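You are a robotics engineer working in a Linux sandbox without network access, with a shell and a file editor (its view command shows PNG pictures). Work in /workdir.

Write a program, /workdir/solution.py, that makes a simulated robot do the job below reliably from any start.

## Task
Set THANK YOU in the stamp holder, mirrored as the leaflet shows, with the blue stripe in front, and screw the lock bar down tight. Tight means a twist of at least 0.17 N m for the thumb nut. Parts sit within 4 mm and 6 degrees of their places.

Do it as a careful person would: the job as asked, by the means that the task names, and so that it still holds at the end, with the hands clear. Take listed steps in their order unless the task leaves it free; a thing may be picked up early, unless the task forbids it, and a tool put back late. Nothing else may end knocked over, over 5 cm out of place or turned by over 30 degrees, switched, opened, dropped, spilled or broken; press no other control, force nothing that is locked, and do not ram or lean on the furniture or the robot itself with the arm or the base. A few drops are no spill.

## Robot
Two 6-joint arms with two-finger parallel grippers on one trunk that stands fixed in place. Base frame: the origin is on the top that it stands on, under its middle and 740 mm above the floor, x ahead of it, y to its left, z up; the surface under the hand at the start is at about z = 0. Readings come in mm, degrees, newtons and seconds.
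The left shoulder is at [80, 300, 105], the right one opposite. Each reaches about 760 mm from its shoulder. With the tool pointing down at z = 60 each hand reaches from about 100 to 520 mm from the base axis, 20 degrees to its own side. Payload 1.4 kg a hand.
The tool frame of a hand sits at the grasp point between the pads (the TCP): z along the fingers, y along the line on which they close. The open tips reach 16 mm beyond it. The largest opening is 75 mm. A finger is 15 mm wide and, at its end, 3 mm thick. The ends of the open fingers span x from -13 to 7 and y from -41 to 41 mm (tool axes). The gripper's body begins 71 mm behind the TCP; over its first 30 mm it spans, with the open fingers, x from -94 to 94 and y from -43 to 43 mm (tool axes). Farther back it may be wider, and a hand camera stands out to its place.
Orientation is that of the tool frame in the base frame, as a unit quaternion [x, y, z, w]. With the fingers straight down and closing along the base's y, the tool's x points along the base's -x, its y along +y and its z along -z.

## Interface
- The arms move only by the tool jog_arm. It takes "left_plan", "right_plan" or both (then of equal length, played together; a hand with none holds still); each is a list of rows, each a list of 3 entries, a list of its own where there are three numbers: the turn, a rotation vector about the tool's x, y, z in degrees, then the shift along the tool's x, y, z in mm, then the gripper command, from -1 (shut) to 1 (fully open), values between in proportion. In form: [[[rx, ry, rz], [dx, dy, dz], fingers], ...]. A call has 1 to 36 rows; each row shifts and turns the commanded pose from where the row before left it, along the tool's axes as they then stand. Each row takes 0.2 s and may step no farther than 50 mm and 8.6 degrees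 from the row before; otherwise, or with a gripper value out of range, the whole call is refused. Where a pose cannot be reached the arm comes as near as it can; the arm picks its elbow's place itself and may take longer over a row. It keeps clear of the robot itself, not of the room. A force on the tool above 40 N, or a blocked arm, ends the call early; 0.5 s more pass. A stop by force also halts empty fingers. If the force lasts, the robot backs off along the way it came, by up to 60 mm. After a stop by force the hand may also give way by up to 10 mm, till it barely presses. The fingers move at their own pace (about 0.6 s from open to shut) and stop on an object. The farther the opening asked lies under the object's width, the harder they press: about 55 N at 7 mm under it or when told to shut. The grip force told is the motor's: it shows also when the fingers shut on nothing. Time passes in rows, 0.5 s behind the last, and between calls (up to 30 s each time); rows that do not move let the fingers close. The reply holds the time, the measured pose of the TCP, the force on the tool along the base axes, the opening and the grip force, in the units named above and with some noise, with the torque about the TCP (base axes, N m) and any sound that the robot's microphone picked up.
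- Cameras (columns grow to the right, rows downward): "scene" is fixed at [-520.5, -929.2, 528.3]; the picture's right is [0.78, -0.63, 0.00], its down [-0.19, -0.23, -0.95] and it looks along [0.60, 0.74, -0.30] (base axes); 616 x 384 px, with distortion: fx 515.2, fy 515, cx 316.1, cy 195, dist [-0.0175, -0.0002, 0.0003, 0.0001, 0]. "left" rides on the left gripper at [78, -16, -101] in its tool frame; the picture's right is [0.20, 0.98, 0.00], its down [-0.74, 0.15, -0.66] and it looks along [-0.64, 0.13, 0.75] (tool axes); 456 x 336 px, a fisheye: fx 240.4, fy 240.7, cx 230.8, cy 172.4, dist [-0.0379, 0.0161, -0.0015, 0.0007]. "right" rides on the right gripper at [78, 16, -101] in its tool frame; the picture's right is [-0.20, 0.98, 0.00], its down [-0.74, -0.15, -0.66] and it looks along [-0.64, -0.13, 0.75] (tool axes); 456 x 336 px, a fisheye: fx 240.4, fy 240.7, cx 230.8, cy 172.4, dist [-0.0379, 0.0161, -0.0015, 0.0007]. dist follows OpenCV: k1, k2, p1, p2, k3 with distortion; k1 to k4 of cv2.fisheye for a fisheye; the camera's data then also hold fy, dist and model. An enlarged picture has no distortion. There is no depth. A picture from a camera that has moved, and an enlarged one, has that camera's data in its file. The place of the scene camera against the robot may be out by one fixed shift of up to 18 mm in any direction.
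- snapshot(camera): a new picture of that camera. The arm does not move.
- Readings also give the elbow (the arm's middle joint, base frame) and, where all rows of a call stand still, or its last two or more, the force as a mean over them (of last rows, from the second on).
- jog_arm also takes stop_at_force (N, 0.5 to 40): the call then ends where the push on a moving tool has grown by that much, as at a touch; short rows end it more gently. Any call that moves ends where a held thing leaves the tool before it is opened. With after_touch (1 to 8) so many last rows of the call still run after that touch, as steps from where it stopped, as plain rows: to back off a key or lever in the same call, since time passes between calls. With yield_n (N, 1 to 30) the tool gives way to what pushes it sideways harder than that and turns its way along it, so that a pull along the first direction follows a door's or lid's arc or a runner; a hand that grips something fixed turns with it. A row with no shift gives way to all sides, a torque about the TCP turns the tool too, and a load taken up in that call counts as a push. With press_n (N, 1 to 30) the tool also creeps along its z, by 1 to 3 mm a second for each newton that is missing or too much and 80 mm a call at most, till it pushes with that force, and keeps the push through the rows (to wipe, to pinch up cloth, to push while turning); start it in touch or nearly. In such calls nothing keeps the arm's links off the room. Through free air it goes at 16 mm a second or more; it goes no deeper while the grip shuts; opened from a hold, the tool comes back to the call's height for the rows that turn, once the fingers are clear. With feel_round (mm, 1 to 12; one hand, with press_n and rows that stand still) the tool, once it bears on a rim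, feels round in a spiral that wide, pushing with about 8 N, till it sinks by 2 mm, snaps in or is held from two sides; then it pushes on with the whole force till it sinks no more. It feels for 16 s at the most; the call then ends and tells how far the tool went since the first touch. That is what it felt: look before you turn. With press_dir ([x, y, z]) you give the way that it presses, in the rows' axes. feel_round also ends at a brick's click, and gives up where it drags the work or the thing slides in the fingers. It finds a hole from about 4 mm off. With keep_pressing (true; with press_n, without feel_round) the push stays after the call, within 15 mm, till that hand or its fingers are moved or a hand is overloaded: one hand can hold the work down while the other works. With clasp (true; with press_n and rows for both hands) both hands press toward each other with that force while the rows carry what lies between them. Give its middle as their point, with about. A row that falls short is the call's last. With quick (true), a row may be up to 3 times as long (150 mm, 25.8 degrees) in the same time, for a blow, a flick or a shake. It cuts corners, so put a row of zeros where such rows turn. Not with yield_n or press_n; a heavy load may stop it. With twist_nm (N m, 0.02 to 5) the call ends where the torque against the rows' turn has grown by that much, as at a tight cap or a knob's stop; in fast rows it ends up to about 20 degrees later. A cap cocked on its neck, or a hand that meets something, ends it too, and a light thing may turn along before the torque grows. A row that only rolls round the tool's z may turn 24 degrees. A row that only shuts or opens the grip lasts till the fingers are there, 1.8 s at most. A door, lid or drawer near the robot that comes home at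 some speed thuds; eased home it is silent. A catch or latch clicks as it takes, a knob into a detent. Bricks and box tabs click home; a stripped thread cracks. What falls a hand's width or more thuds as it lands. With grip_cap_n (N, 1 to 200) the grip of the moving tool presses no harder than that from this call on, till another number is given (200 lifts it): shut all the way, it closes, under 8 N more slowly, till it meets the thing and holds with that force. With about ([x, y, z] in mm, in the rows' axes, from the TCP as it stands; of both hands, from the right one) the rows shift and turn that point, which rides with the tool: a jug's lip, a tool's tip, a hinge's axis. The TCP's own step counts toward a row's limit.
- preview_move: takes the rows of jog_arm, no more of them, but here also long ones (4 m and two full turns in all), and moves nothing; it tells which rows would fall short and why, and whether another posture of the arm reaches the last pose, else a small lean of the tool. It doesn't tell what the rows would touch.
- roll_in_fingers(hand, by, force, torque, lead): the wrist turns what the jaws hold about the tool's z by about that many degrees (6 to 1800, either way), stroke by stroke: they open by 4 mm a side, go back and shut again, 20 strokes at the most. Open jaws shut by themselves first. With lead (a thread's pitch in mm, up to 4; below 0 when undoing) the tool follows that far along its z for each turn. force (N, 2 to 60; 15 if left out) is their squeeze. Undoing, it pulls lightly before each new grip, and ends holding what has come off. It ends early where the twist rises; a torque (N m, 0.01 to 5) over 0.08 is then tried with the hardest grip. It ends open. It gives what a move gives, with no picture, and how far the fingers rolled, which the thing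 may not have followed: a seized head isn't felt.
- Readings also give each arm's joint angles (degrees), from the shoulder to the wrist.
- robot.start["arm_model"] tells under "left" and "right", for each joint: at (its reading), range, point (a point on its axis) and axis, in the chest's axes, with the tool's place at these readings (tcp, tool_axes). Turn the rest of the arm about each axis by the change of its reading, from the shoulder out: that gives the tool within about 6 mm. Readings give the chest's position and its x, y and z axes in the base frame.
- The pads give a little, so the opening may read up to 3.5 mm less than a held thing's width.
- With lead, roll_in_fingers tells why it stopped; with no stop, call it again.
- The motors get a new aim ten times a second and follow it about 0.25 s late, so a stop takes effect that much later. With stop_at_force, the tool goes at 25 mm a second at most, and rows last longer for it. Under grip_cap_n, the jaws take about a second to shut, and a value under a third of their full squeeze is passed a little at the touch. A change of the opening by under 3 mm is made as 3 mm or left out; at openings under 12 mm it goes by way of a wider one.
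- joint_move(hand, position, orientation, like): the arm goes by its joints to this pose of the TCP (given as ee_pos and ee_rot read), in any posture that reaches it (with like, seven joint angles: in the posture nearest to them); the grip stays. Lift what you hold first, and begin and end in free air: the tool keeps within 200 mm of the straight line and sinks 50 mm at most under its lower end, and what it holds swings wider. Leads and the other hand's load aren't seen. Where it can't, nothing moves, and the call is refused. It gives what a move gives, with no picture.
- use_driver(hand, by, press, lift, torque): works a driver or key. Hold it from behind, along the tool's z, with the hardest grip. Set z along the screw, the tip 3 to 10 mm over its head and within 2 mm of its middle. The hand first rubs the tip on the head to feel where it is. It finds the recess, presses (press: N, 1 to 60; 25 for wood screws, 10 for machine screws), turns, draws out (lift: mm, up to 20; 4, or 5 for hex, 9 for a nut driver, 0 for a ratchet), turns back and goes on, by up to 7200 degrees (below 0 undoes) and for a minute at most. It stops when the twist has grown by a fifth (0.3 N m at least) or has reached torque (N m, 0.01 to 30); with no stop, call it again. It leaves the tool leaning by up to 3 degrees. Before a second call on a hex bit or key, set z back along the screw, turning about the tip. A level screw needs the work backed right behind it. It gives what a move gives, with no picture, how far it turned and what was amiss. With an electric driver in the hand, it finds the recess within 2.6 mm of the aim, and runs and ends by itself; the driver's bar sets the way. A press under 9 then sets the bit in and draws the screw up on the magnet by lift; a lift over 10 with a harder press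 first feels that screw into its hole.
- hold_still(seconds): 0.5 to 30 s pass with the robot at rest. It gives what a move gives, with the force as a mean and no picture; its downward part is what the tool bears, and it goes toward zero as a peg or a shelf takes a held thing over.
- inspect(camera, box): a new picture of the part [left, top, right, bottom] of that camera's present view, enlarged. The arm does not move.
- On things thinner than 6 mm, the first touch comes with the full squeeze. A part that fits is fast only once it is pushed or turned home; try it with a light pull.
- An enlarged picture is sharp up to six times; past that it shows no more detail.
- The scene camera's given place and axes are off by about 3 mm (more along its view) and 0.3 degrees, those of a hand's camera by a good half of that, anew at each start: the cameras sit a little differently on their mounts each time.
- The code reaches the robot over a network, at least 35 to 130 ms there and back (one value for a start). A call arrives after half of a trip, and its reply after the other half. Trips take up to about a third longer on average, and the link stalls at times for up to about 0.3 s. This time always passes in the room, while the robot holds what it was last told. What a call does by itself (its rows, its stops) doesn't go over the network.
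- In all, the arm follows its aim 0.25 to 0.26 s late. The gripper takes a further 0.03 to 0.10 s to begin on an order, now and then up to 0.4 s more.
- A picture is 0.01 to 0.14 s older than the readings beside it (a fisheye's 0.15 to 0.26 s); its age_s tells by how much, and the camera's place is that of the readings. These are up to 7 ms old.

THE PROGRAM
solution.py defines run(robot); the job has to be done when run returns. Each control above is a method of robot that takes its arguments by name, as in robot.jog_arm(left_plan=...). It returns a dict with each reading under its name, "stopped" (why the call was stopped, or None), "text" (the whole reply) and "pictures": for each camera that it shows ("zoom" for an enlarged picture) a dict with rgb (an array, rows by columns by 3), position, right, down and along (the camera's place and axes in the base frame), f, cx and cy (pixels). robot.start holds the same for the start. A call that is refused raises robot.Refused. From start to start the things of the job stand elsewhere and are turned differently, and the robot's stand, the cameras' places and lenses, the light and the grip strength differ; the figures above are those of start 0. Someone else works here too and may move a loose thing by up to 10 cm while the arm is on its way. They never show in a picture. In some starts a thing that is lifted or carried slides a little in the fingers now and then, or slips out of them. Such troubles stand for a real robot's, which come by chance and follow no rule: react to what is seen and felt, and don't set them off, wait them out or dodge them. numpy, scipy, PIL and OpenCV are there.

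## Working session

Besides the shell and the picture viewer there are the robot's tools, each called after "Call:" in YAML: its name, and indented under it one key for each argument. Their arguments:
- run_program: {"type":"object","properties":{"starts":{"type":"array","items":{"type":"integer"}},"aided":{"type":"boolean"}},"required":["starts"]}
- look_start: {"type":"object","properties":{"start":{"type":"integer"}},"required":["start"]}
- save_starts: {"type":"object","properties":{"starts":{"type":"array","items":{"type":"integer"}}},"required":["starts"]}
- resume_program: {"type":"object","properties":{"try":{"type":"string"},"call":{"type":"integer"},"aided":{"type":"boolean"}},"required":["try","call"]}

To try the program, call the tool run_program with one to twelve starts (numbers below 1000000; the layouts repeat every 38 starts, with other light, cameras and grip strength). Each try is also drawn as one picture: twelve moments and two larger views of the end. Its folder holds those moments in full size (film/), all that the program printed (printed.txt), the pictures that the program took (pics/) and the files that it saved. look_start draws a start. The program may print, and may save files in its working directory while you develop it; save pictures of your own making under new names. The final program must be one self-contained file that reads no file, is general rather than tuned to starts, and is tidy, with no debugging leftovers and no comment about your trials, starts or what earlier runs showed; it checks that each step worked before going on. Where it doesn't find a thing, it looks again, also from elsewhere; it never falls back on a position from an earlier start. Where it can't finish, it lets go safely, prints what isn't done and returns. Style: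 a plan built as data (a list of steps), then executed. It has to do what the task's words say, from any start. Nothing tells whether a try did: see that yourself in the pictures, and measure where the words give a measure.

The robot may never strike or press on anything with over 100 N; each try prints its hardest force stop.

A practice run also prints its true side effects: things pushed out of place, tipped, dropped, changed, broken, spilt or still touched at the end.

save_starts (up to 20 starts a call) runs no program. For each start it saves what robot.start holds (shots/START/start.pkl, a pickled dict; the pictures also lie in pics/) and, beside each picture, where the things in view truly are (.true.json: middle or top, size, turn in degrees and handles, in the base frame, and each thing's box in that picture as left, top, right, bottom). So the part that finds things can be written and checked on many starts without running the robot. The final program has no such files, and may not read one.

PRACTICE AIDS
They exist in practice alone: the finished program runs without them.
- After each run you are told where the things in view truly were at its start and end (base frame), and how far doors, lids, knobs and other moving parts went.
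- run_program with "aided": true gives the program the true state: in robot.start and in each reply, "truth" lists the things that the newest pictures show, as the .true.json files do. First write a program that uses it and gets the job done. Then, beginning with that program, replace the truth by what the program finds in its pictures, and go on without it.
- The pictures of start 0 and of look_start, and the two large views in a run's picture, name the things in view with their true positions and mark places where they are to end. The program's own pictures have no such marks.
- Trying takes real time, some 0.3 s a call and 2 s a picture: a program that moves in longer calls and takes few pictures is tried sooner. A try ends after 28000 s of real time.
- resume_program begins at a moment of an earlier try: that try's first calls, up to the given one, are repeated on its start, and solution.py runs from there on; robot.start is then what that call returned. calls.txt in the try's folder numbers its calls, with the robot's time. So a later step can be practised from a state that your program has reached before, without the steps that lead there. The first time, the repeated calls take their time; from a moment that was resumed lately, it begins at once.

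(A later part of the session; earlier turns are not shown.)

```bash
cd /workdir && cat dev/parts/10_geometry.py dev/parts/30_shapes.py
```

```text
"""Set THANK YOU in the stamp holder and screw the lock bar down.

Lengths are in mm and angles in degrees; a pose is a 4 x 4 matrix.
"""
import contextlib
import functools
import itertools
import re
from dataclasses import dataclass

import cv2
import numpy as np
from scipy import ndimage
from scipy.linalg import block_diag
from scipy.spatial.transform import Rotation


class Trouble(Exception):
    """A step did not work."""


# ---------------------------------------------------------------- geometry

def rot_x(angle):
    c, s = np.cos(np.radians(angle)), np.sin(np.radians(angle))
    return np.array([[1, 0, 0], [0, c, -s], [0, s, c]])


def rot_y(angle):
    c, s = np.cos(np.radians(angle)), np.sin(np.radians(angle))
    return np.array([[c, 0, s], [0, 1, 0], [-s, 0, c]])


def rot_z(angle):
    c, s = np.cos(np.radians(angle)), np.sin(np.radians(angle))
    return np.array([[c, -s, 0], [s, c, 0], [0, 0, 1]])


def pose(rotation=None, position=(0, 0, 0)):
    result = np.eye(4)
    if rotation is not None:
        result[:3, :3] = rotation
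    result[:3, 3] = position
    return result


def shift(x=0.0, y=0.0, z=0.0):
    return pose(None, (x, y, z))


def flat(x, y, yaw, z=0.0):
    return pose(rot_z(yaw), (x, y, z))


def inv(a):
    return pose(a[:3, :3].T, -a[:3, :3].T @ a[:3, 3])


def apply(a, points):
    return np.asarray(points, float) @ a[:3, :3].T + a[:3, 3]


def from_vector(v):
    """Pose from a rotation vector followed by a shift."""
    return pose(cv2.Rodrigues(np.radians(np.array(v[:3], float)))[0], v[3:6])


def to_vector(a):
    return np.r_[np.degrees(Rotation.from_matrix(a[:3, :3]).as_rotvec()), a[:3, 3]]


def blend(a, b, share):
    turn = to_vector(inv(a) @ b)[:3] * share
    return pose(a[:3, :3] @ from_vector(np.r_[turn, 0, 0, 0])[:3, :3], a[:3, 3] + share * (b[:3, 3] - a[:3, 3]))


def yaw_of(a):
    return np.degrees(np.arctan2(a[1, 0] - a[0, 1], a[0, 0] + a[1, 1]))


def tilt_of(a):
    return np.degrees(np.arccos(np.clip(a[2, 2], -1, 1)))


def wrap(angle, period=360.0):
    return (angle + period / 2) % period - period / 2


def norm(v, axis=None):
    return np.linalg.norm(v, axis=axis)


def apart(a, b):
    """Distance of two poses along the table."""
    return norm(a[:2, 3] - b[:2, 3])


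def corners(low, high):
    return np.array(list(itertools.product(*zip(low, high))), float)


def bounds(shape, place, margin=0.0):
    return apply(place, corners(np.array(shape.low) - margin, np.array(shape.high) + margin))


def jacobian(function, x, step=1e-3):
    value = function(x)
    return value, np.array([(function(x + step * unit) - value) / step for unit in np.eye(len(x))]).T


# -------------------------------------------------------------- kinematics

SIDES = {"left": 1, "right": -1}
UPPER_ARM, FOREARM, FOREARM_BEND, WRIST = 264.0, 252.24, 13.76, 74.0
TOOL = np.array([44.0, 0.0, 166.4])
SHOULDER = np.array([20.0, 0.0, 105.0])
JOINT_LOW = np.array([-148, -88, 2, -88, 2, -118.0])
JOINT_HIGH = np.array([173, 118, 175, 88, 178, 118.0])


def arm_foot(side):
    return np.array([60.0, 300.0 * side, 0.0])


def forward(side, q):
    swing, pitch = rot_z(-side * q[0]), rot_y(q[1] + q[2] + q[3])
    wrist = (SHOULDER + UPPER_ARM * rot_y(q[1])[:, 2] + FOREARM * rot_y(q[1] + q[2] - FOREARM_BEND)[:, 2]
             + WRIST * pitch[:, 2])
    rotation = swing @ pitch @ rot_x(-side * (q[4] - 90)) @ rot_z(-side * q[5])
    return pose(rotation, arm_foot(side) + swing @ wrist + rotation @ TOOL)


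def inverse(side, tool):
    """Joint angles for a tool pose, or None beyond the arm's length."""
    wrist = tool[:3, 3] - tool[:3, :3] @ TOOL - arm_foot(side)
    swing = np.degrees(np.arctan2(wrist[1], wrist[0]))
    m = rot_z(-swing) @ tool[:3, :3]
    sideways = -np.degrees(np.arcsin(np.clip(m[1, 2], -1, 1)))
    pitch = np.degrees(np.arctan2(m[0, 2], m[2, 2])) % 360
    roll = np.degrees(np.arctan2(m[1, 0], m[1, 1]))
    x, _, z = rot_z(-swing) @ wrist - SHOULDER - WRIST * rot_y(pitch)[:, 2]
    cosine = (x * x + z * z - UPPER_ARM ** 2 - FOREARM ** 2) / (2 * UPPER_ARM * FOREARM)
    if abs(cosine) > 1:
        return None
    bend = np.arccos(cosine)
    shoulder = np.degrees(np.arctan2(x, z) - np.arctan2(FOREARM * np.sin(bend), UPPER_ARM + FOREARM * cosine))
    elbow = np.degrees(bend) + FOREARM_BEND
    return np.array([-side * swing, shoulder, elbow, pitch - shoulder - elbow, 90 - side * sideways, -side * roll])


def joint_room(q):
    """How far the joint nearest to its end is from it."""
    return -99.0 if q is None else min((q - JOINT_LOW).min(), (JOINT_HIGH - q).min())


# Balls (middle and radius) round the left hand and its camera, in the tool's axes.
HAND_BALLS = np.array([(-4, 0, 4, 15), (-6, 0, -40, 26), (-38, 0, -85, 44), (-63, 0, -81, 46), (-6, 35, -82, 14),
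                       (0, -37, -76, 7), (90, -20, -122, 12), (78, -17, -109, 16)])
WRIST_RADIUS, ARM_RADIUS = 56, 42
# Rods (both ends and radius) round the left half of the trunk: the camera's pole, foot and head, and an arm's base.
TRUNK_RODS = np.array([(17, 0, 59, -145, 0, 460, 19), (-1, 0, 0, -1, 0, 39, 46), (-39, 0, 434, -39, 68, 434, 24),
                       (60, 300, 0, 60, 300, 92, 42), (60, 229, 34, 60, 371, 34, 40)])
# Points round the wrist and the motor that sticks out ahead of it, in the axes of the wrist's first link.
WRIST_POINTS = np.array([rot_x(angle) @ (x, 0, 36) for x in (35, -10, -55, -95) for angle in range(0, 360, 60)])
PARKED = np.array([-80, 25, 55, 85, 90, 0.0])       # the joint angles of an arm that waits


def upper_arm(side, q):
    """Shoulder and elbow."""
    swing = rot_z(-side * q[0])
    shoulder = arm_foot(side) + swing @ SHOULDER
    return shoulder, shoulder + UPPER_ARM * swing @ rot_y(q[1])[:, 2]


PARKED_RODS = {side: np.r_[np.hstack(upper_arm(side, PARKED)), ARM_RADIUS] for side in SIDES.values()}


def gap_to_robot(side, q):
    """About how far a hand is from where the robot will not let it go: the trunk and the upper arms."""
    tool, (shoulder, elbow) = forward(side, q), upper_arm(side, q)
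    wrist = elbow + FOREARM * rot_z(-side * q[0]) @ rot_y(q[1] + q[2] - FOREARM_BEND)[:, 2]
    balls = np.vstack([apply(tool, HAND_BALLS[:, :3] * (1, side, 1)), wrist])
    balls[:, 2] = np.maximum(balls[:, 2], 35)
    rods = np.vstack([TRUNK_RODS, TRUNK_RODS * (1, -1, 1, 1, -1, 1, 1), np.r_[shoulder, elbow, ARM_RADIUS], PARKED_RODS[-side]])
    offsets, runs = balls[:, None] - rods[:, :3], rods[:, 3:6] - rods[:, :3]
    along = np.clip((offsets * runs).sum(2) / (runs * runs).sum(1), 0, 1)
    return (norm(offsets - along[..., None] * runs, 2) - rods[:, 6] - np.r_[HAND_BALLS[:, 3], WRIST_RADIUS][:, None]).min()


def tool_down(x, y, z, yaw, lean=0.0):
    """Fingers down, the camera looking along yaw; lean tips the fingers that way."""
    return pose(rot_z(yaw) @ rot_y(180 - lean), (x, y, z))
# ------------------------------------------------------- the things' shapes

# The holder's origin is on the table under the middle of its rib; x runs along the rib, and the
# blue stripe lies toward -y.
FLOOR, RIB_TOP, WALL_TOP = 12.0, 17.85, 22.65
POCKET_END, POCKET_INNER, POCKET_MIDDLE, POCKET_OUTER = 51.1, 9.0, 21.53, 34.07
LAST_LANE = 38.7     # a block passes the end wall safely with its middle no farther out
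STUD_X, STUD_TOP = 70.0, 42.0
SWEPT_RADIUS = 113.0  # the holder needs this much room to turn
FRONT_YAW = -90.0     # the turn at which its stripe is toward the robot
THREAD_TOP, PITCH = 36.0, 1.0   # a nut drops onto its stud till its foot is this high
NUT_SEAT = 29.85      # and is screwed down to this height


def box(low, high, place=np.eye(4), inset=0.0):
    return place, np.minimum(low, high) + inset, np.maximum(low, high) - inset


class Holder:
    rough, depth_error, turn_error = .2, .001, (.1, .1, .1)
    low, high = (-90, -51.8, 2), (90, 44.85, FLOOR)
    stripe_middle = -46.5
    parts = ([box(low, high, inset=.25), box((-82.7, -POCKET_INNER, 0), (82.7, POCKET_INNER, RIB_TOP), inset=.25)]
             + [box((-57, s * POCKET_OUTER, 0), (57, s * 39.8, WALL_TOP), inset=.25) for s in (-1, 1)]
             + [box((t * POCKET_END, s * POCKET_INNER, 0), (t * 57, s * 39.8, WALL_TOP), inset=.25)
                for s in (-1, 1) for t in (-1, 1)]
             + [box((s * STUD_X - 5, -5, 0), (s * STUD_X + 5, 5, STUD_TOP)) for s in (-1, 1)])

    def __init__(self):
        step, (x, front, back, z) = 4, (40.05, -50.45, -42.6, 12.7)
        end, inner, outer, top = POCKET_END, POCKET_INNER, POCKET_OUTER, WALL_TOP
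        lines = [((-x, front, z), (x, front, z), (0, -1, 0), BLUE), ((-x, back, z), (x, back, z), (0, 1, 0), BLUE)]
        for s in (-1, 1):
            lines += [((s * x, front, z), (s * x, back, z), (s, 0, 0), BLUE),
                      ((-end, s * outer, top), (end, s * outer, top), (0, s, 0), RIM),
                      ((-57, s * 39.8, top), (57, s * 39.8, top), (0, -s, 0), FOLD),
                      ((-82.7, s * inner, RIB_TOP), (82.7, s * inner, RIB_TOP), (0, -s, 0), RIM),
                      ((s * 82.7, -inner, RIB_TOP), (s * 82.7, inner, RIB_TOP), (-s, 0, 0), FOLD)]
            for t in (-1, 1):
                lines += [((t * end, s * inner, top), (t * end, s * outer, top), (t, 0, 0), RIM),
                          ((t * 57, s * inner, top), (t * 57, s * 39.8, top), (-t, 0, 0), FOLD)]
        self.lines = np.vstack([straight_edge(*line, step) for line in lines])

    def edges(self, eye):
        edges = np.vstack(box_edges(self.low, self.high, eye, PLATE, FOLD, (4, 4, 4)) + [self.lines])
        return edges[~hidden(edges[:, :3], eye, self.parts)]


class Stud:
    """The part of a stud that stands out of the lock bar; its origin is the middle of its tip."""
    rough, depth_error, turn_error = .15, .05, (100, 100, 100)
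    low, high = (-3, -3, -11), (3, 3, 0)
    radius, tip_radius, chamfer = 2.95, 2.05, 1.2

    def edges(self, eye):
        toward = eye * (1, 1, 0) / norm(eye[:2])
        shoulder = round_edge((0, 0, -self.chamfer), self.radius, 1, FOLD, 36)
        flanks = [straight_edge(self.radius * side + (0, 0, self.low[2]), self.radius * side, side, FOLD, .5)
                  for side in np.outer((-1, 1), np.cross((0, 0, 1), toward))]
        return np.vstack(flanks + [shoulder[abs(shoulder[:, 6:9] @ toward + .3) < .35],
                                   round_edge((0, 0, 0), self.tip_radius, 1, FOLD, 24)])


HOLDER, STUD = Holder(), Stud()

# The middle lines of each letter's strokes, as seen on its block from above.
RING = [(5.6 * np.cos(t), 7.1 * np.sin(t)) for t in np.linspace(0, 2 * np.pi, 25)]
BOWL = [(5.5 * np.cos(t), -1.8 - 5.4 * np.sin(t)) for t in np.linspace(0, np.pi, 13)]
STROKES = {
    "T": [[(-7, 7), (7, 7)], [(0, 7), (0, -8.5)]],
    "H": [[(-5.5, -8.5), (-5.5, 8.5)], [(5.5, -8.5), (5.5, 8.5)], [(-5.5, 0), (5.5, 0)]],
    "A": [[(-6.1, -8.1), (0, 8.1), (6.1, -8.1)], [(-4, -3.2), (4, -3.2)]],
    "N": [[(-5.7, -8.5), (-5.7, 8.5)], [(5.7, -8.5), (5.7, 8.5)], [(-5.3, -7.7), (5.3, 7.7)]],
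    "K": [[(5.7, -8.5), (5.7, 8.5)], [(-6.1, 7.7), (4.8, -1.9)], [(-6.1, -7.7), (1.2, 1.2)]],
    "Y": [[(0, -8.5), (0, -.7)], [(-6.2, 7.6), (0, -.7), (6.2, 7.6)]],
    "O": [RING + RING[1:2]],
    "U": [[(5.5, 8.5)] + BOWL + [(-5.5, 8.5)]],
    "V": [[(-6.1, 8.1), (0, -8.1), (6.1, 8.1)]],
    "E": [[(5.4, -8.5), (5.4, 8.5)], [(-5.6, 7), (5.4, 7)], [(-4.2, 0), (5.4, 0)], [(-5.6, -7), (5.4, -7)]],
    "L": [[(5.4, -8.5), (5.4, 8.5)], [(-5.8, -7), (5.4, -7)]],
}
STROKE_WIDTH = 3.0
SPARE_LETTERS = ("V", "E", "L")


def glyph_outlines(name):
    """Polygons that together cover a glyph."""
    if name == "heart":
        t = np.linspace(0, 2 * np.pi, 60)
        y = 13 * np.cos(t) - 5 * np.cos(2 * t) - 2 * np.cos(3 * t) - np.cos(4 * t)
        return [np.c_[7.8 * np.sin(t) ** 3, .495 * y + 1.2]]
    outlines = []
    for line in map(np.array, STROKES[name]):
        across = np.diff(line, axis=0)[:, ::-1] * (1.0, -1.0)
        across *= STROKE_WIDTH / 2 / norm(across, 1)[:, None]
        outlines += [np.array([a + n, b + n, b - n, a - n]) for a, b, n in zip(line, line[1:], across)]
        outlines += [np.array([p + m, p + n, p - m, p - n]) for p, m, n in zip(line[1:], across, across[1:])]
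    return outlines


class Block:
    """A wooden block with a raised glyph, upright toward +y; its origin is the middle of its foot."""
    rough, depth_error, turn_error = .2, .005, (.5, .5, .5)
    low, high = (-10, -12, 0), (10, 12, 30)
    relief = 33.0
    grips, grip_height, lean, sways = (0, 90, 180, 270), 23, 10, (0, -14, 14, -28, 28)
    raster, half = 10, 16

    def __init__(self, name):
        self.name = name
        self.turns = 2 if name in ("H", "N", "O") else 1
        self.mask = np.zeros((2 * self.half * self.raster + 1,) * 2, np.uint8)
        for outline in glyph_outlines(name):
            cv2.fillPoly(self.mask, [((outline + self.half) * self.raster).round().astype(np.int32)], 1)
        rim = np.vstack([c[::10, 0] for c in cv2.findContours(self.mask, cv2.RETR_LIST, cv2.CHAIN_APPROX_NONE)[0]])
        slope = np.dstack(np.gradient(cv2.GaussianBlur(self.mask.astype(np.float32), (0, 0), 5))[::-1])[rim[:, 1], rim[:, 0]]
        straight = norm(slope, 1) > .92 * np.median(norm(slope, 1))
        self.rim = rim[straight] / self.raster - self.half
        self.outward = -slope[straight] / norm(slope[straight], 1)[:, None]

    def inked(self, points):
        index = np.clip(((points + self.half) * self.raster).round().astype(int), 0, len(self.mask) - 1)
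        return self.mask[index[..., 1], index[..., 0]] > 0

    def edges(self, eye):
        edges = box_edges(self.low, self.high, eye, WOOD, FOLD, (1.2, 1.2, 1.2), .5)
        if eye[2] > self.relief + 5:
            facing = ((eye[:2] - self.rim) * self.outward).sum(1) > 0
            z = np.where(facing, self.high[2], self.relief)
            run = (eye[:2] - self.rim) / (eye[2] - z)[:, None]
            heights = np.linspace(self.high[2], self.relief, 6)[:, None] - z
            clear = ~self.inked(self.rim + .5 * self.outward + heights[..., None] * run).any(0)
            outward = np.c_[self.outward, np.zeros(len(z))]
            edges.append(edge_points(np.c_[self.rim, z], np.cross((0, 0, 1), outward), outward, INK)[clear])
        return np.vstack(edges)


class Bar:
    """The lock bar, with its length along x."""
    name, turns = "bar", 2
    rough, depth_error, turn_error = .2, .012, (2.5, 1, .2)
    low, high = (-82.2, -8.75, 0), (82.2, 8.75, 12)
    hole = 3.75
    grips, grip_height, lean, sways = (0,), 12.5, 5, (0,)

    def edges(self, eye):
        return np.vstack(box_edges(self.low, self.high, eye, INK, None, (5, .8, 1.5), .7)
                         + [round_edge((s * STUD_X, 0, self.high[2]), self.hole, 1, INK, 32) for s in (-1, 1)])


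class Nut:
    """A knurled thumb nut."""
    name, turns = "nut", 12
    rough, depth_error, turn_error = .4, .01, (2, 2, 1000)
    low, high = (-12.5, -12.5, 0), (12.5, 12.5, 13)
    radius, hole, boss, boss_radius = 12.2, 3.2, 3.9, 6.8
    grips, grip_height, lean, sways = (0,), 11.5, 0, (0, -10, 10)

    def edges(self, eye):
        edges = drum_edges(self.radius, (self.boss, self.high[2]), eye, BRASS, 48)
        if eye[2] < self.boss + .25 * norm(eye):
            edges += drum_edges(self.boss_radius, (0, self.boss), eye, BRASS if eye[2] > -.5 * norm(eye) else FOLD, 48)[:-1]
        if abs(eye[2] - self.boss) > .15 * norm(eye):
            edges.append(round_edge((0, 0, self.high[2] * (eye[2] > 0)), self.hole, 1, FOLD, 20))
        return np.vstack(edges)


class Wood:
    """The body of a block as a plain box, whatever its glyph; on a side, the glyph is at its +x end."""
    name = "block"

    def __init__(self, length, width, top, bottom=0):
        self.low, self.high = (-length / 2, -width / 2, bottom), (length / 2, width / 2, top)

    def edges(self, eye):
        return np.vstack(box_edges(self.low, self.high, eye, WOOD, FOLD, (1.2, 1.2, 5), .5))


class Fallen:
    """A shape that is not on its foot, but has the pose lying.

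    Turned by tip and let go, it drops onto its foot, or onto a side if it was upside down.
    """
    rough, depth_error, turn_error = .25, .005, (1, 1, 1)
    lean, sways = 0, (0, -14, 14)

    def __init__(self, shape, lying, grip_height, turns=1, grips=(0, 180), tip=rot_y(-74), tipping_leans=(34, 42)):
        self.shape, self.lying, self.name = shape, lying, "fallen " + shape.name
        self.grip_height, self.turns, self.grips, self.tipping_leans = grip_height, turns, grips, tipping_leans
        self.low, self.high = (tuple(end(bounds(shape, lying), 0)) for end in (np.min, np.max))
        self.tipped = shift(z=-bounds(self, pose(tip))[:, 2].min()) @ pose(tip)

    def edges(self, eye):
        edges = self.shape.edges(apply(inv(self.lying), eye))
        edges[:, :9] = (edges[:, :9].reshape(-1, 3) @ self.lying[:3, :3].T).reshape(-1, 9)
        edges[:, :3] += self.lying[:3, 3]
        return edges


BLOCKS = {name: Block(name) for name in list(STROKES) + ["heart"]}
BAR, NUT = Bar(), Nut()
FALLEN_BLOCKS = [Fallen(Wood(30, 24, 20), pose(), 12), Fallen(Wood(30, 20, 24), pose(), 16),
                 Fallen(Wood(20, 24, 33, 3), pose(), 25, 2, Block.grips)]
NUT_ON_RIM = Fallen(NUT, pose(rot_y(90), (-10, 0, NUT.radius)), 10)
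NUT_ON_HEAD = Fallen(NUT, pose(rot_y(180), (0, 0, NUT.high[2])), 8, 12, (0,))
BAR_ON_SIDE = Fallen(BAR, pose(rot_x(90), (0, 6, 8.75)), 17, 2, (0,), rot_x(48), (0, 10, -10))
ROUND = (NUT, NUT_ON_HEAD)
FALLEN = {BAR: [BAR_ON_SIDE], NUT: [NUT_ON_RIM, NUT_ON_HEAD]} | dict.fromkeys(BLOCKS.values(), FALLEN_BLOCKS)
```

```bash
cd /workdir && cat dev/parts/20_view.py dev/parts/40_find.py
```

```text
# ---------------------------------------------------------------- pictures

# A finger along the tool's z: where, its edges in x, and its thickness.
FINGER = [(16, -7, 6, 3), (-10, -19, 8, 8), (-30, -29, 10, 15), (-50, -45, 13, 24), (-72, -94, 18, 34)]
PALM = corners((-94, -47, -100), (16, 47, -68))


def camera_pose(picture):
    axes = np.array([picture["right"], picture["down"], picture["along"]]).T
    return pose(Rotation.from_matrix(axes).as_matrix(), picture["position"])


def project(picture, points):
    """Pixels of points given in the camera's axes."""
    centre = picture["cx"], picture["cy"]
    if picture.get("model") != "fisheye":
        return points[..., :2] / np.maximum(points[..., 2:], 1e-3) * picture["f"] + centre
    radius = np.maximum(norm(points[..., :2], -1), 1e-9)
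    angle = np.arctan2(radius, points[..., 2])
    angle = angle * (1 + sum(k * angle ** (2 * i + 2) for i, k in enumerate(picture["dist"])))
    return points[..., :2] * (angle / radius)[..., None] * (picture["f"], picture["fy"]) + centre


def sample(image, pixels, smooth=cv2.INTER_LINEAR):
    grid = pixels.reshape(-1, pixels.shape[-2], 2).astype(np.float32)
    values = cv2.remap(image, grid, None, smooth, borderMode=cv2.BORDER_REPLICATE)
    return values.reshape(pixels.shape[:-1] + image.shape[2:])


class View:
    """A picture of a hand's camera; camera() gives the best known pose that it was taken from."""

    def __init__(self, picture, camera, tool, width):
        self.picture, self.camera, self.tool, self.width = picture, camera, tool, width
        self.f = picture["f"]
        self.size = np.array(picture["rgb"].shape[1::-1])
        self.rgb = cv2.GaussianBlur(picture["rgb"].astype(np.float32), (0, 0), 0.7) + 8
        self.grain = 2.5 * np.median(abs(np.log(self.rgb[2:, :, 1] / self.rgb[:-2, :, 1])))
        self.hand = self.hand_mask(2.5, 2.5)

    def pixels(self, points):
        return project(self.picture, points)

    def fill(self, mask, points):
        """Mark the outline of a convex body given in the camera's axes."""
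        outline = np.clip(self.pixels(points), -5000, 5000).round().astype(np.int32)
        cv2.fillConvexPoly(mask, cv2.convexHull(outline), 1)

    def blank(self):
        return np.zeros(self.size[::-1], np.uint8)

    def hand_mask(self, margin, inward):
        mask = self.blank()
        for side, sections in itertools.product((-1, 1), zip(FINGER, FINGER[1:])):
            self.fill(mask, apply(self.tool, [[x, side * (self.width / 2 + y), z + margin]
                                              for z, back, front, thick in sections
                                              for x in (back - margin, front + margin)
                                              for y in (-inward, thick + margin)]))
        self.fill(mask, apply(self.tool, PALM))
        return mask

    def shows(self, pixels):
        index = np.clip(pixels.round().astype(int), 0, self.size - 1)
        return (pixels > 2).all(-1) & (pixels < self.size - 3).all(-1) & (self.hand[index[..., 1], index[..., 0]] == 0)


class Plan:
    """A square of a level plane as one view shows it, redrawn from straight above."""

    def __init__(self, view, centre, half, z, step):
        self.view, self.z, self.step, self.origin = view, z, step, np.array(centre[:2]) - half
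        ticks = np.arange(0, 2 * half, step)
        x, y = np.meshgrid(self.origin[0] + ticks, self.origin[1] + ticks)
        self.points = np.dstack([x, y, np.full_like(x, z)])
        self.pixels = view.pixels(apply(inv(view.camera()), self.points))
        self.seen = view.shows(self.pixels)
        self.red, self.green, self.blue = np.moveaxis(np.log(sample(view.rgb, self.pixels)), -1, 0)
        self.warmth = self.red - self.blue

    def level(self, image, share=50):
        return np.percentile(image[self.seen], share) if self.seen.any() else 0.0

    def covered_by(self, things):
        """Where the view shows one of these things, each given by its shape and its pose in the camera's axes."""
        mask = self.view.blank()
        for shape, place in things:
            if place[2, 3] > 20:
                self.view.fill(mask, bounds(shape, place, 4))
        return sample(mask, self.pixels) > 0

    def disc(self, radius):
        return cv2.getStructuringElement(cv2.MORPH_ELLIPSE, (2 * round(radius / self.step) + 1,) * 2)

    def blobs(self, mask, least, most):
        """The points of each connected part of a mask whose area lies between these bounds."""
        count, labels, stats, _ = cv2.connectedComponentsWithStats((mask & self.seen).astype(np.uint8))
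        return [self.points[labels == k][:, :2] for k in range(1, count)
                if least < stats[k, cv2.CC_STAT_AREA] * self.step ** 2 < most]


def strip_of(points):
    """Pose, length and width of the narrowest rectangle round level points."""
    (x, y), (a, b), angle = cv2.minAreaRect(points.astype(np.float32))
    return flat(x, y, angle if a > b else angle + 90), max(a, b), min(a, b)


# ------------------------------------------------- fitting shapes to edges

# How the logarithms of red, green and blue change across an edge, going outward; the last entry
# is 1 where the change may have either sign.
PLATE, BLUE, RIM = (2.3, .3, -1.7, 0), (.5, .1, -.5, 0), (.33, .34, .33, 0)
WOOD, BRASS, INK, FOLD = (-1, 0, 1, 0), (-.5, 0, .5, 0), (0, .5, 0, 0), (.33, .34, .33, 1)


def edge_points(points, along, outward, look):
    """One row for each point of an edge: place, direction, outward direction and look."""
    return np.hstack([points] + [np.broadcast_to(part, (len(points), np.shape(part)[-1])) for part in (along, outward, look)])


def straight_edge(a, b, outward, look, step, trim=1.2):
    a, b = np.array(a, float), np.array(b, float)
    length = norm(b - a)
    along = (b - a) / length
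    return edge_points(a + np.linspace(trim, length - trim, max(3, int(length / step)))[:, None] * along, along, outward, look)


def box_edges(low, high, eye, outline, fold, steps, chamfer=0.0):
    """The edges of a box that can be seen from eye; its top edges may have a chamfer."""
    ends, edges = np.array([low, high], float), []
    for axis, first, second in itertools.product(range(3), (0, 1), (0, 1)):
        i, j = (axis + 1) % 3, (axis + 2) % 3
        a, faces = ends[0].copy(), np.eye(3)[[i, j]] * [[2 * first - 1], [2 * second - 1]]
        a[[i, j]] = ends[first, i], ends[second, j]
        run, step = (ends[1] - ends[0]) * np.eye(3)[axis], steps[axis]
        facing = faces @ (eye - a) / norm(eye - a)
        lines = a - faces * (chamfer if faces[:, 2].max() > 0 else 0)
        if facing.min() <= 0 < facing.max():
            a = lines[abs(facing).argmax()]
            edges.append(straight_edge(a, a + run, faces.sum(0), outline, step))
        elif facing.min() > 0.15 and fold:
            edges += [straight_edge(b, b + run, faces.sum(0), fold, 2 * step) for b in lines]
    return edges


def round_edge(centre, radius, outward, look, count):
    angles = np.linspace(0, 2 * np.pi, count, endpoint=False)
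    radial = np.c_[np.cos(angles), np.sin(angles), np.zeros(count)]
    return edge_points(centre + radius * radial, np.cross((0, 0, 1), radial), outward * radial, look)


def drum_edges(radius, heights, eye, outline, count):
    """The edges of an upright cylinder that can be seen from eye."""
    sides = np.outer((-1, 1), np.cross((0, 0, 1), eye)) / (norm(eye[:2]) + 1e-9)
    edges = [straight_edge(radius * side + (0, 0, heights[0]), radius * side + (0, 0, heights[1]), side, outline, 2)
             for side in sides if norm(eye[:2]) > abs(eye[2])]
    for z, up in zip(heights, (-1, 1)):
        ring = round_edge((0, 0, z), radius, 1, outline, count)
        flank, face = ((eye - ring[:, :3]) * ring[:, 6:9]).sum(1) > 0, up * (eye[2] - z) > 0
        ring[:, 8], ring[flank & face, 9:] = up, FOLD
        edges.append(ring[flank | face])
    return edges


def hidden(points, eye, boxes):
    """Which points have one of the boxes (pose, low corner, high corner) between them and the eye."""
    result = np.zeros(len(points), bool)
    for place, low, high in boxes:
        start = apply(inv(place), points)
        ray = apply(inv(place), eye) - start + 1e-9
        a, b = (low - start) / ray, (high - start) / ray
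        result |= np.maximum(np.minimum(a, b).max(1), 0) < np.minimum(np.maximum(a, b).min(1), 1)
    return result


def search_edges(view, place, edges, reach):
    """Look across each edge point.

    Gives how far off the likeliest edges lie and how clear they are, how a turn and shift of the
    shape would move the point across, and whether it is in view. Offsets count in pixels at the
    depth of the shape's origin.
    """
    local = apply(place, edges[:, :3])
    depth = np.maximum(local[:, 2:], 10)
    stride = np.clip(place[2, 3] / depth, .7, 2.5)
    pixels = view.pixels(local)
    along, outward = (view.pixels(local + .1 * edges[:, k:k + 3] @ place[:3, :3].T) - pixels for k in (3, 6))
    along /= norm(along, 1)[:, None] + 1e-9
    normal = along[:, ::-1] * (1, -1)
    normal *= np.sign((outward * normal).sum(1) + 1e-12)[:, None]
    offsets = np.arange(-2 * reach - 3, 2 * reach + 4) / 2
    grid = pixels[:, None] + offsets[:, None] * (stride * normal)[:, None]
    profile = sum(sample(view.rgb, grid + k * along[:, None], cv2.INTER_CUBIC) for k in (-2, 0, 2)) / 3
    level = ndimage.uniform_filter1d(profile, 25, axis=1, mode="nearest")[:, 2:-2]
    response = np.einsum("nkc,nc->nk", (profile[:, 4:] - profile[:, :-4]) / level, edges[:, 9:12])
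    response = np.where(edges[:, 12:] > 0, abs(response), response)
    free = view.shows(grid[:, 2:-2])
    in_view = free[:, free.shape[1] // 2] & (local[:, 2] > 10)
    before, middle, after = response[:, :-2], response[:, 1:-1], response[:, 2:]
    peaks = np.where((middle >= before) & (middle > after) & free[:, :-2] & free[:, 2:], middle, 0)
    offsets = offsets[3:-3] + np.clip((before - after) / np.minimum(before - 2 * middle + after, -1e-9) / 4, -.5, .5)
    best = np.arange(len(edges))[:, None], np.argsort(-peaks)[:, :4]
    strength = np.maximum(peaks[best] - view.grain, 0) * in_view[:, None]
    slope = np.c_[normal, -(normal * local[:, :2]).sum(1, keepdims=True) / depth] * view.f / depth / stride @ place[:3, :3]
    return offsets[best], strength / (strength + .06), np.c_[np.radians(np.cross(edges[:, :3], slope)), slope], in_view


@dataclass
class Sight:
    """A shape as one view shows it."""
    pose: np.ndarray        # in the camera's axes
    cov: np.ndarray         # of a turn and a shift in the shape's own axes
    score: float            # how well its edges in view were found, from 0 to 1
    shown: float            # share of its edges that are in view
    surprise: float = 0.0


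def fit_once(view, shape, start, guess, reach, prior, covers, random):
    place = start
    scale = view.f / max(guess[2, 3], 50)
    slack = max(.8, shape.rough * scale)
    for pixels, count in zip(np.geomspace(max(reach * scale, 3 * slack), 3 * slack, 4), (64, 32, 12, 1)):
        edges = shape.edges(inv(place)[:3, 3])
        total = len(edges)
        edges = edges[~hidden(apply(place, edges[:, :3]), np.zeros(3), covers)]
        if len(edges) < 10:
            return Sight(guess, np.eye(6), 0.0, 0.0)
        offsets, clarity, slope, in_view = search_edges(view, place, edges, round(pixels))
        squares = (slope[:, :, None] * slope[:, None]).reshape(-1, 36)
        drift = to_vector(inv(guess) @ place)
        tries = random.multivariate_normal(np.zeros(6), np.linalg.inv(
            (in_view @ squares).reshape(6, 6) * 24 / (in_view.sum() + 1) / pixels ** 2 + prior), count)
        tries[0] = 0
        for width in np.geomspace(max(pixels / 5, slack), max(pixels / 15, slack), 6):
            miss = offsets - (tries @ slope.T)[..., None]
            match = clarity * np.exp(-.5 * (miss / width) ** 2)
            miss, match = np.take_along_axis(miss, match.argmax(2)[..., None], 2)[..., 0], match.max(2)
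            info = (match @ squares).reshape(-1, 6, 6) / width ** 2
            pull = (match * miss) @ slope / width ** 2 - (drift + tries) @ prior
            tries += np.linalg.solve(info + prior, pull[..., None])[..., 0]
        best = (match.sum(1) - ((drift + tries) ** 2 @ prior).sum(1)).argmax()
        place = place @ from_vector(tries[best])
    ray = np.r_[0, 0, 0, inv(place)[:3, 3] * shape.depth_error]
    cov = (np.linalg.inv(info[best] / 2 + np.eye(6) * 1e-6) + np.outer(ray, ray)
           + np.diag(np.r_[shape.turn_error, .14, .14, .14] ** 2))
    return Sight(place, cov, match[best].sum() / max(in_view.sum(), 10), in_view.sum() / total)


def fit_shape(view, shape, guess, reach, spread, covers=(), starts=1):
    """Fit a shape, guessed in the camera's axes and up to reach mm off; covers are boxes that may hide it."""
    random = np.random.default_rng(0)
    prior = np.diag(1 / np.array(spread, float) ** 2)
    best = fit_once(view, shape, guess, guess, reach, prior, covers, random)
    for k in range(1, starts):
        start = (guess if k % 2 else best.pose) @ from_vector(random.normal(size=6) * spread / 2)
        best = max(best, fit_once(view, shape, start, guess, reach, prior, covers, random), key=lambda s: s.score * s.shown)
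    return best
# ---------------------------------------------------------- finding things

GLYPH_TURNS = np.arange(0, 360, 10)


def peaks_of(plan, image, least, spacing):
    """Rows and columns of an image's peaks, the highest first."""
    found = np.argwhere((image > least) & (image == cv2.dilate(image, plan.disc(spacing))) & plan.seen)
    return sorted(map(tuple, found), key=lambda index: -image[index])


def holder_guesses(view, centre, half):
    """Where the holder would stand, for each blue stripe in view."""
    plan = Plan(view, centre, half, FLOOR, 1.0)
    bluer, cooler = plan.blue - plan.green, -plan.warmth
    mask = (bluer > plan.level(bluer) + .22) & (cooler > plan.level(cooler) + .5)
    guesses = []
    for points in plan.blobs(mask, 200, 1300):
        place, length, width = strip_of(points)
        if 55 < length < 105 and width < 16:
            guesses += [place @ flat(0, 0, turn) @ shift(y=-HOLDER.stripe_middle) for turn in (0, 180)]
    return guesses


def bar_guesses(view, centre, half):
    """Where dark strips of the bar's size lie."""
    plan = Plan(view, centre, half, BAR.high[2] / 2, 1.5)
    dark = cv2.morphologyEx(plan.red, cv2.MORPH_BLACKHAT, np.ones((25, 25), np.uint8))
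    guesses = []
    for least in (.5, .8):
        mask = cv2.morphologyEx((dark > least).astype(np.uint8), cv2.MORPH_OPEN, plan.disc(5)) > 0
        for place, length, width in map(strip_of, plan.blobs(mask, 1800, 6500)):
            if 148 < length < 190 and width < 38 and all(apart(place, other) > 15 for other in guesses):
                guesses.append(place)
    return guesses


def nut_guesses(view, centre, half):
    """Where plain brass discs with a dark hole lie."""
    plan = Plan(view, centre, half, NUT.high[2], 1.0)
    yellow = plan.green - plan.blue
    brass = cv2.morphologyEx(yellow - plan.level(yellow), cv2.MORPH_CLOSE, plan.disc(5))
    dark = cv2.morphologyEx(plan.red, cv2.MORPH_BLACKHAT, plan.disc(5))
    hole = cv2.GaussianBlur(dark, (0, 0), 1.5)
    rim = plan.disc(10) - np.pad(plan.disc(5), 5)
    hole -= 4 * cv2.filter2D(dark, -1, rim / rim.sum())
    hole *= cv2.erode(brass, plan.disc(8)) > .2
    return [flat(*plan.points[index][:2], 0) for index in peaks_of(plan, hole, .12, 10)[:6]]


def brass_spots(view, centre, half, known):
    """Middles of the patches of brass of a nut's size, but for those in the known shapes and poses."""
    plan = Plan(view, centre, half, 10, 1.0)
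    yellow = plan.green - plan.blue
    brass = ((yellow > plan.level(yellow) + .35) & ~plan.covered_by(known)).astype(np.uint8)
    return [points.mean(0) for points in plan.blobs(cv2.morphologyEx(brass, cv2.MORPH_OPEN, plan.disc(3)) > 0, 200, 1100)]


@functools.lru_cache(12)
def glyph_patterns(smear):
    """The top of every block at every turn, a millimetre to the pixel; smear is the relief's shift in the view."""
    grid = np.dstack(np.meshgrid(*[np.arange(-15.25, 15.5, .5)] * 2))
    rotations = np.array([rot_z(turn)[:2, :2] for turn in GLYPH_TURNS])[:, None]

    def coarse(mask):
        return mask.reshape(-1, 31, 2, 31, 2).mean((2, 4), dtype=np.float32).reshape(-1, 31 * 31)

    faces = coarse((abs(grid @ rotations) < (9.5, 11.5)).all(-1))
    layers = [(grid - share * np.array(smear)) @ rotations for share in (0, .5, 1)]
    patterns = np.array([coarse(~np.any([block.inked(layer) for layer in layers], 0)) for block in BLOCKS.values()])
    patterns -= (patterns * faces).sum(-1, keepdims=True) / faces.sum(-1, keepdims=True)
    return faces, patterns * faces / np.sqrt((patterns ** 2 * faces).sum(-1, keepdims=True))


def guess_block(view, point):
    """The standing block whose top fits best near a point: its shape, its place and how well it fits."""
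    plan = Plan(view, point, 20.5, Block.high[2], .5)
    eye = view.camera()[:3, 3]
    faces, patterns = glyph_patterns(tuple(np.round((point - eye[:2]) * 3 / (eye[2] - plan.z))))
    patch = cv2.resize(plan.green - plan.green.mean(), (41, 41), interpolation=cv2.INTER_AREA)
    windows = np.lib.stride_tricks.sliding_window_view(patch, (31, 31)).reshape(121, -1).T
    contrast = np.sqrt(np.maximum(faces @ windows ** 2 - (faces @ windows) ** 2 / faces.sum(1, keepdims=True), 1))
    match = patterns @ windows / contrast
    if np.percentile(plan.red - plan.green, 97) < np.median(plan.red - plan.green) + .4:
        match[list(BLOCKS).index("heart")] = 0
    kind, turn, offset = np.unravel_index(match.argmax(), match.shape)
    place = flat(*(point + np.array(divmod(offset, 11))[::-1] - 5.25), GLYPH_TURNS[turn])
    return list(BLOCKS.values())[kind], place, match.max()


def block_guesses(view, centre, half):
    """Shape and place for each glyph on wood."""
    plan = Plan(view, centre, half, Block.high[2] + 1.5, 1.0)
    ink = cv2.morphologyEx(plan.green, cv2.MORPH_BLACKHAT, np.ones((19, 19), np.uint8))
    wood = cv2.blur((plan.warmth > plan.level(plan.warmth) + .2).astype(np.float32), (27, 27))
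    ink = cv2.GaussianBlur(np.minimum(ink, .8) * plan.seen, (0, 0), 5) * (wood > .2)
    guesses = [guess_block(view, plan.points[index][:2]) for index in peaks_of(plan, ink, .14, 9)[:25]]
    return [(shape, place) for shape, place, match in guesses if match > .7]


def read_glyph(view, place):
    """Which block has this pose in the camera's axes: how alike it looks, its shape and its turn against the pose."""
    grid = np.dstack(np.meshgrid(np.arange(-9, 9.1, .5), np.arange(-11, 11.1, .5), Block.high[2]))
    pixels, eye = view.pixels(apply(place, grid)), inv(place)[:3, 3]
    free = view.shows(pixels)
    if free.mean() < .8:
        return 0.0, None, 0
    red, green, blue = np.moveaxis(sample(view.rgb, pixels), -1, 0)
    woody = np.log(green / blue) + .25 * np.log(green)
    run = (eye[:2] - grid[..., :2]) / (eye[2] - Block.high[2])
    readings = []
    for block, turn in itertools.product(BLOCKS.values(), (0, 180)):
        ink = np.any([block.inked((grid[..., :2] + h * run) @ rot_z(turn)[:2, :2]) for h in range(4)], 0)
        pattern = cv2.GaussianBlur((~ink).astype(np.float32), (0, 0), 1.6)
        is_red = np.median((red / green)[ink]) > 1.5 * np.median((red / green)[~ink])
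        if is_red == (block.name == "heart"):
            readings.append((np.corrcoef(pattern[free], woody[free])[0, 1], block, turn))
    return max(readings, key=lambda reading: reading[0], default=(0.0, None, 0))


def blocks_in(view, centre, half):
    """Shape and sight of each block that stands in this square of the table."""
    to_camera, found = inv(view.camera()), []
    for shape, place in block_guesses(view, centre, half):
        sight = fit_shape(view, shape, to_camera @ place, 4, (2, 2, 5, 3, 3, 3))
        likeness, read, turn = read_glyph(view, sight.pose)
        if likeness > .7 and (read is not shape or turn):
            shape, sight = read, fit_shape(view, read, sight.pose @ flat(0, 0, turn), 2, (2, 2, 3, 2, 2, 2))
        if likeness > .7 and sight.score > .4:
            found.append((shape, sight))
    return found


def nuts_in(view, centre, half):
    """Shape and sight of each nut in this square of the table, where all are known to be upright."""
    sights = [fit_shape(view, NUT, inv(view.camera()) @ place, 4, (2, 2, 5, 3, 3, 3)) for place in nut_guesses(view, centre, half)]
    return [(NUT, sight) for sight in sights if sight.score > .45 and sight.shown > .6]


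def way_up(view, place):
    """Whether a brass disc with this pose shows a nut's plain top or its boss: the shape that it has then, or None."""
    radius, angle = np.meshgrid(np.arange(4.5, 10.6, .5), np.radians(np.arange(0, 360, 5)))
    pixels = view.pixels(apply(place, np.dstack([radius * np.cos(angle), radius * np.sin(angle), np.full_like(angle, NUT.high[2])])))
    light = ndimage.uniform_filter1d(np.log(sample(view.rgb, pixels)[..., :2].sum(2)), 7, axis=0, mode="wrap")
    eye = inv(place)[:3, 3]
    if view.shows(pixels).mean() < .95 or norm(eye[:2]) < .2 * eye[2]:
        return None
    return NUT if np.percentile(np.ptp(light, axis=1), 80) < .18 else NUT_ON_HEAD


def any_nuts_in(view, centre, half, known):
    """Shape and sight of each nut, however it lies, but for those in the known shapes and poses."""
    def fitted(shape, place):
        return fit_shape(view, shape, inv(view.camera()) @ place, 5, (1, 1, 15, 4, 4, 2))

    found = []
    for spot in brass_spots(view, centre, half, known)[:4]:
        sight = fitted(NUT, flat(*spot, 0))
        on_rim = max((fitted(NUT_ON_RIM, flat(*spot, yaw) @ shift(2.5)) for yaw in range(0, 360, 30)), key=lambda s: s.score)
        shape, sight = (NUT_ON_RIM, on_rim) if on_rim.score > sight.score else (way_up(view, sight.pose), sight)
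        if shape is NUT_ON_HEAD:
            sight = fitted(shape, flat(*spot, 0))
        if shape and sight.score > .48 and sight.shown > .6:
            found.append((shape, sight))
    return found


def shades_in(view, shape, place, low, high):
    """The brightness at points of a box in a fallen block's axes, as far as they can be seen."""
    points = np.stack(np.meshgrid(*map(np.linspace, low, high, (8, 8, 8))), -1).reshape(-1, 3)
    pixels = view.pixels(apply(place, points))
    seen = view.shows(pixels) & ~hidden(points, inv(place)[:3, 3], [box(shape.low, shape.high, inset=.1)])
    return sample(view.rgb, pixels)[seen, 1]


def fallen_blocks_in(view, centre, half, known):
    """Shape and sight of each plain wooden box of a block's size, but for those in the known shapes and poses."""
    plan, to_camera = Plan(view, centre, half, 14, 1.0), inv(view.camera())
    wood = (plan.warmth > plan.level(plan.warmth) + .2) & ~plan.covered_by(known)
    found = []
    for points in plan.blobs(cv2.morphologyEx(wood.astype(np.uint8), cv2.MORPH_OPEN, plan.disc(4)) > 0, 400, 2200)[:4]:
        fits = [(shape, fit_shape(view, shape, to_camera @ flat(*points.mean(0), yaw), 7, (1, 1, 15, 5, 5, 2)))
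                for shape in FALLEN_BLOCKS for yaw in range(0, 180, 30)]
        shape, sight = max(fits, key=lambda fit: fit[1].score * np.sqrt(fit[1].shown))
        x, y, z = shape.high
        top = shades_in(view, shape, sight.pose, (2 - x, 2 - y, z), (x - 2, y - 2, z))
        if sight.score > .42 and sight.shown > .55 and len(top) > 300 and np.percentile(top, 6) > .56 * np.percentile(top, 90):
            end = max((sight.pose, sight.pose @ flat(0, 0, 180)), key=lambda end: (
                (shades_in(view, shape, end, (x + .3, 3 - y, 3), (x + 2.7, y - 3, z - 3)) < .5 * np.median(top)) - .15).sum())
            found.append((shape, fit_shape(view, shape, end, 2, (2, 2, 3, 2, 2, 2))))
    return found


def bare_table(view):
    """The pixels that show nothing but the table."""
    log = np.log(view.rgb)
    light = cv2.GaussianBlur(log.mean(2), (0, 0), .8)
    smooth = (np.hypot(*np.gradient(light)) < .018) & (view.hand == 0) & (light > 3.3)
    tint = cv2.GaussianBlur(log[..., ::2] - log[..., 1:2], (0, 0), 1.5)
    usual = smooth & (light > np.percentile(light[smooth], 35))
    tint -= np.median(tint[usual], 0)
    plain = smooth & (abs(tint.sum(2)) < .1) & (abs(np.diff(tint)[..., 0]) < .25) & (light > np.median(light[usual]) - .75)
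    plain = cv2.morphologyEx(plain.astype(np.uint8), cv2.MORPH_OPEN, np.ones((5, 5), np.uint8))
    _, labels, stats, _ = cv2.connectedComponentsWithStats(plain, connectivity=4)
    return (plain > 0) & (stats[labels, cv2.CC_STAT_AREA] > 2000)


def spots_in(view, reach, known=()):
    """Middles of the small patches of wood or brass colour, the nearest to the camera first, but for the known things."""
    below = view.camera()[:2, 3]
    plan = Plan(view, below, reach, 15, 2.0)
    warm = cv2.morphologyEx(cv2.blur(plan.warmth, (3, 3)), cv2.MORPH_TOPHAT, np.ones((25, 25), np.uint8)) > .2
    spots = [points.mean(0) for points in plan.blobs(warm & ~plan.covered_by(known), 200, 5000)]
    return sorted((spot for spot in spots if norm(spot - below) < reach), key=lambda spot: norm(spot - below))


def standing(camera, shape, sight, z=0.0):
    """Where a sighted shape stands if its foot is level and at this height."""
    eye, top = camera[:3, 3], apply(camera @ sight.pose, (0, 0, shape.high[2]))
    x, y, _ = eye + (top - eye) * (z + shape.high[2] - eye[2]) / (top[2] - eye[2])
    return flat(x, y, yaw_of(camera @ sight.pose), z)
```

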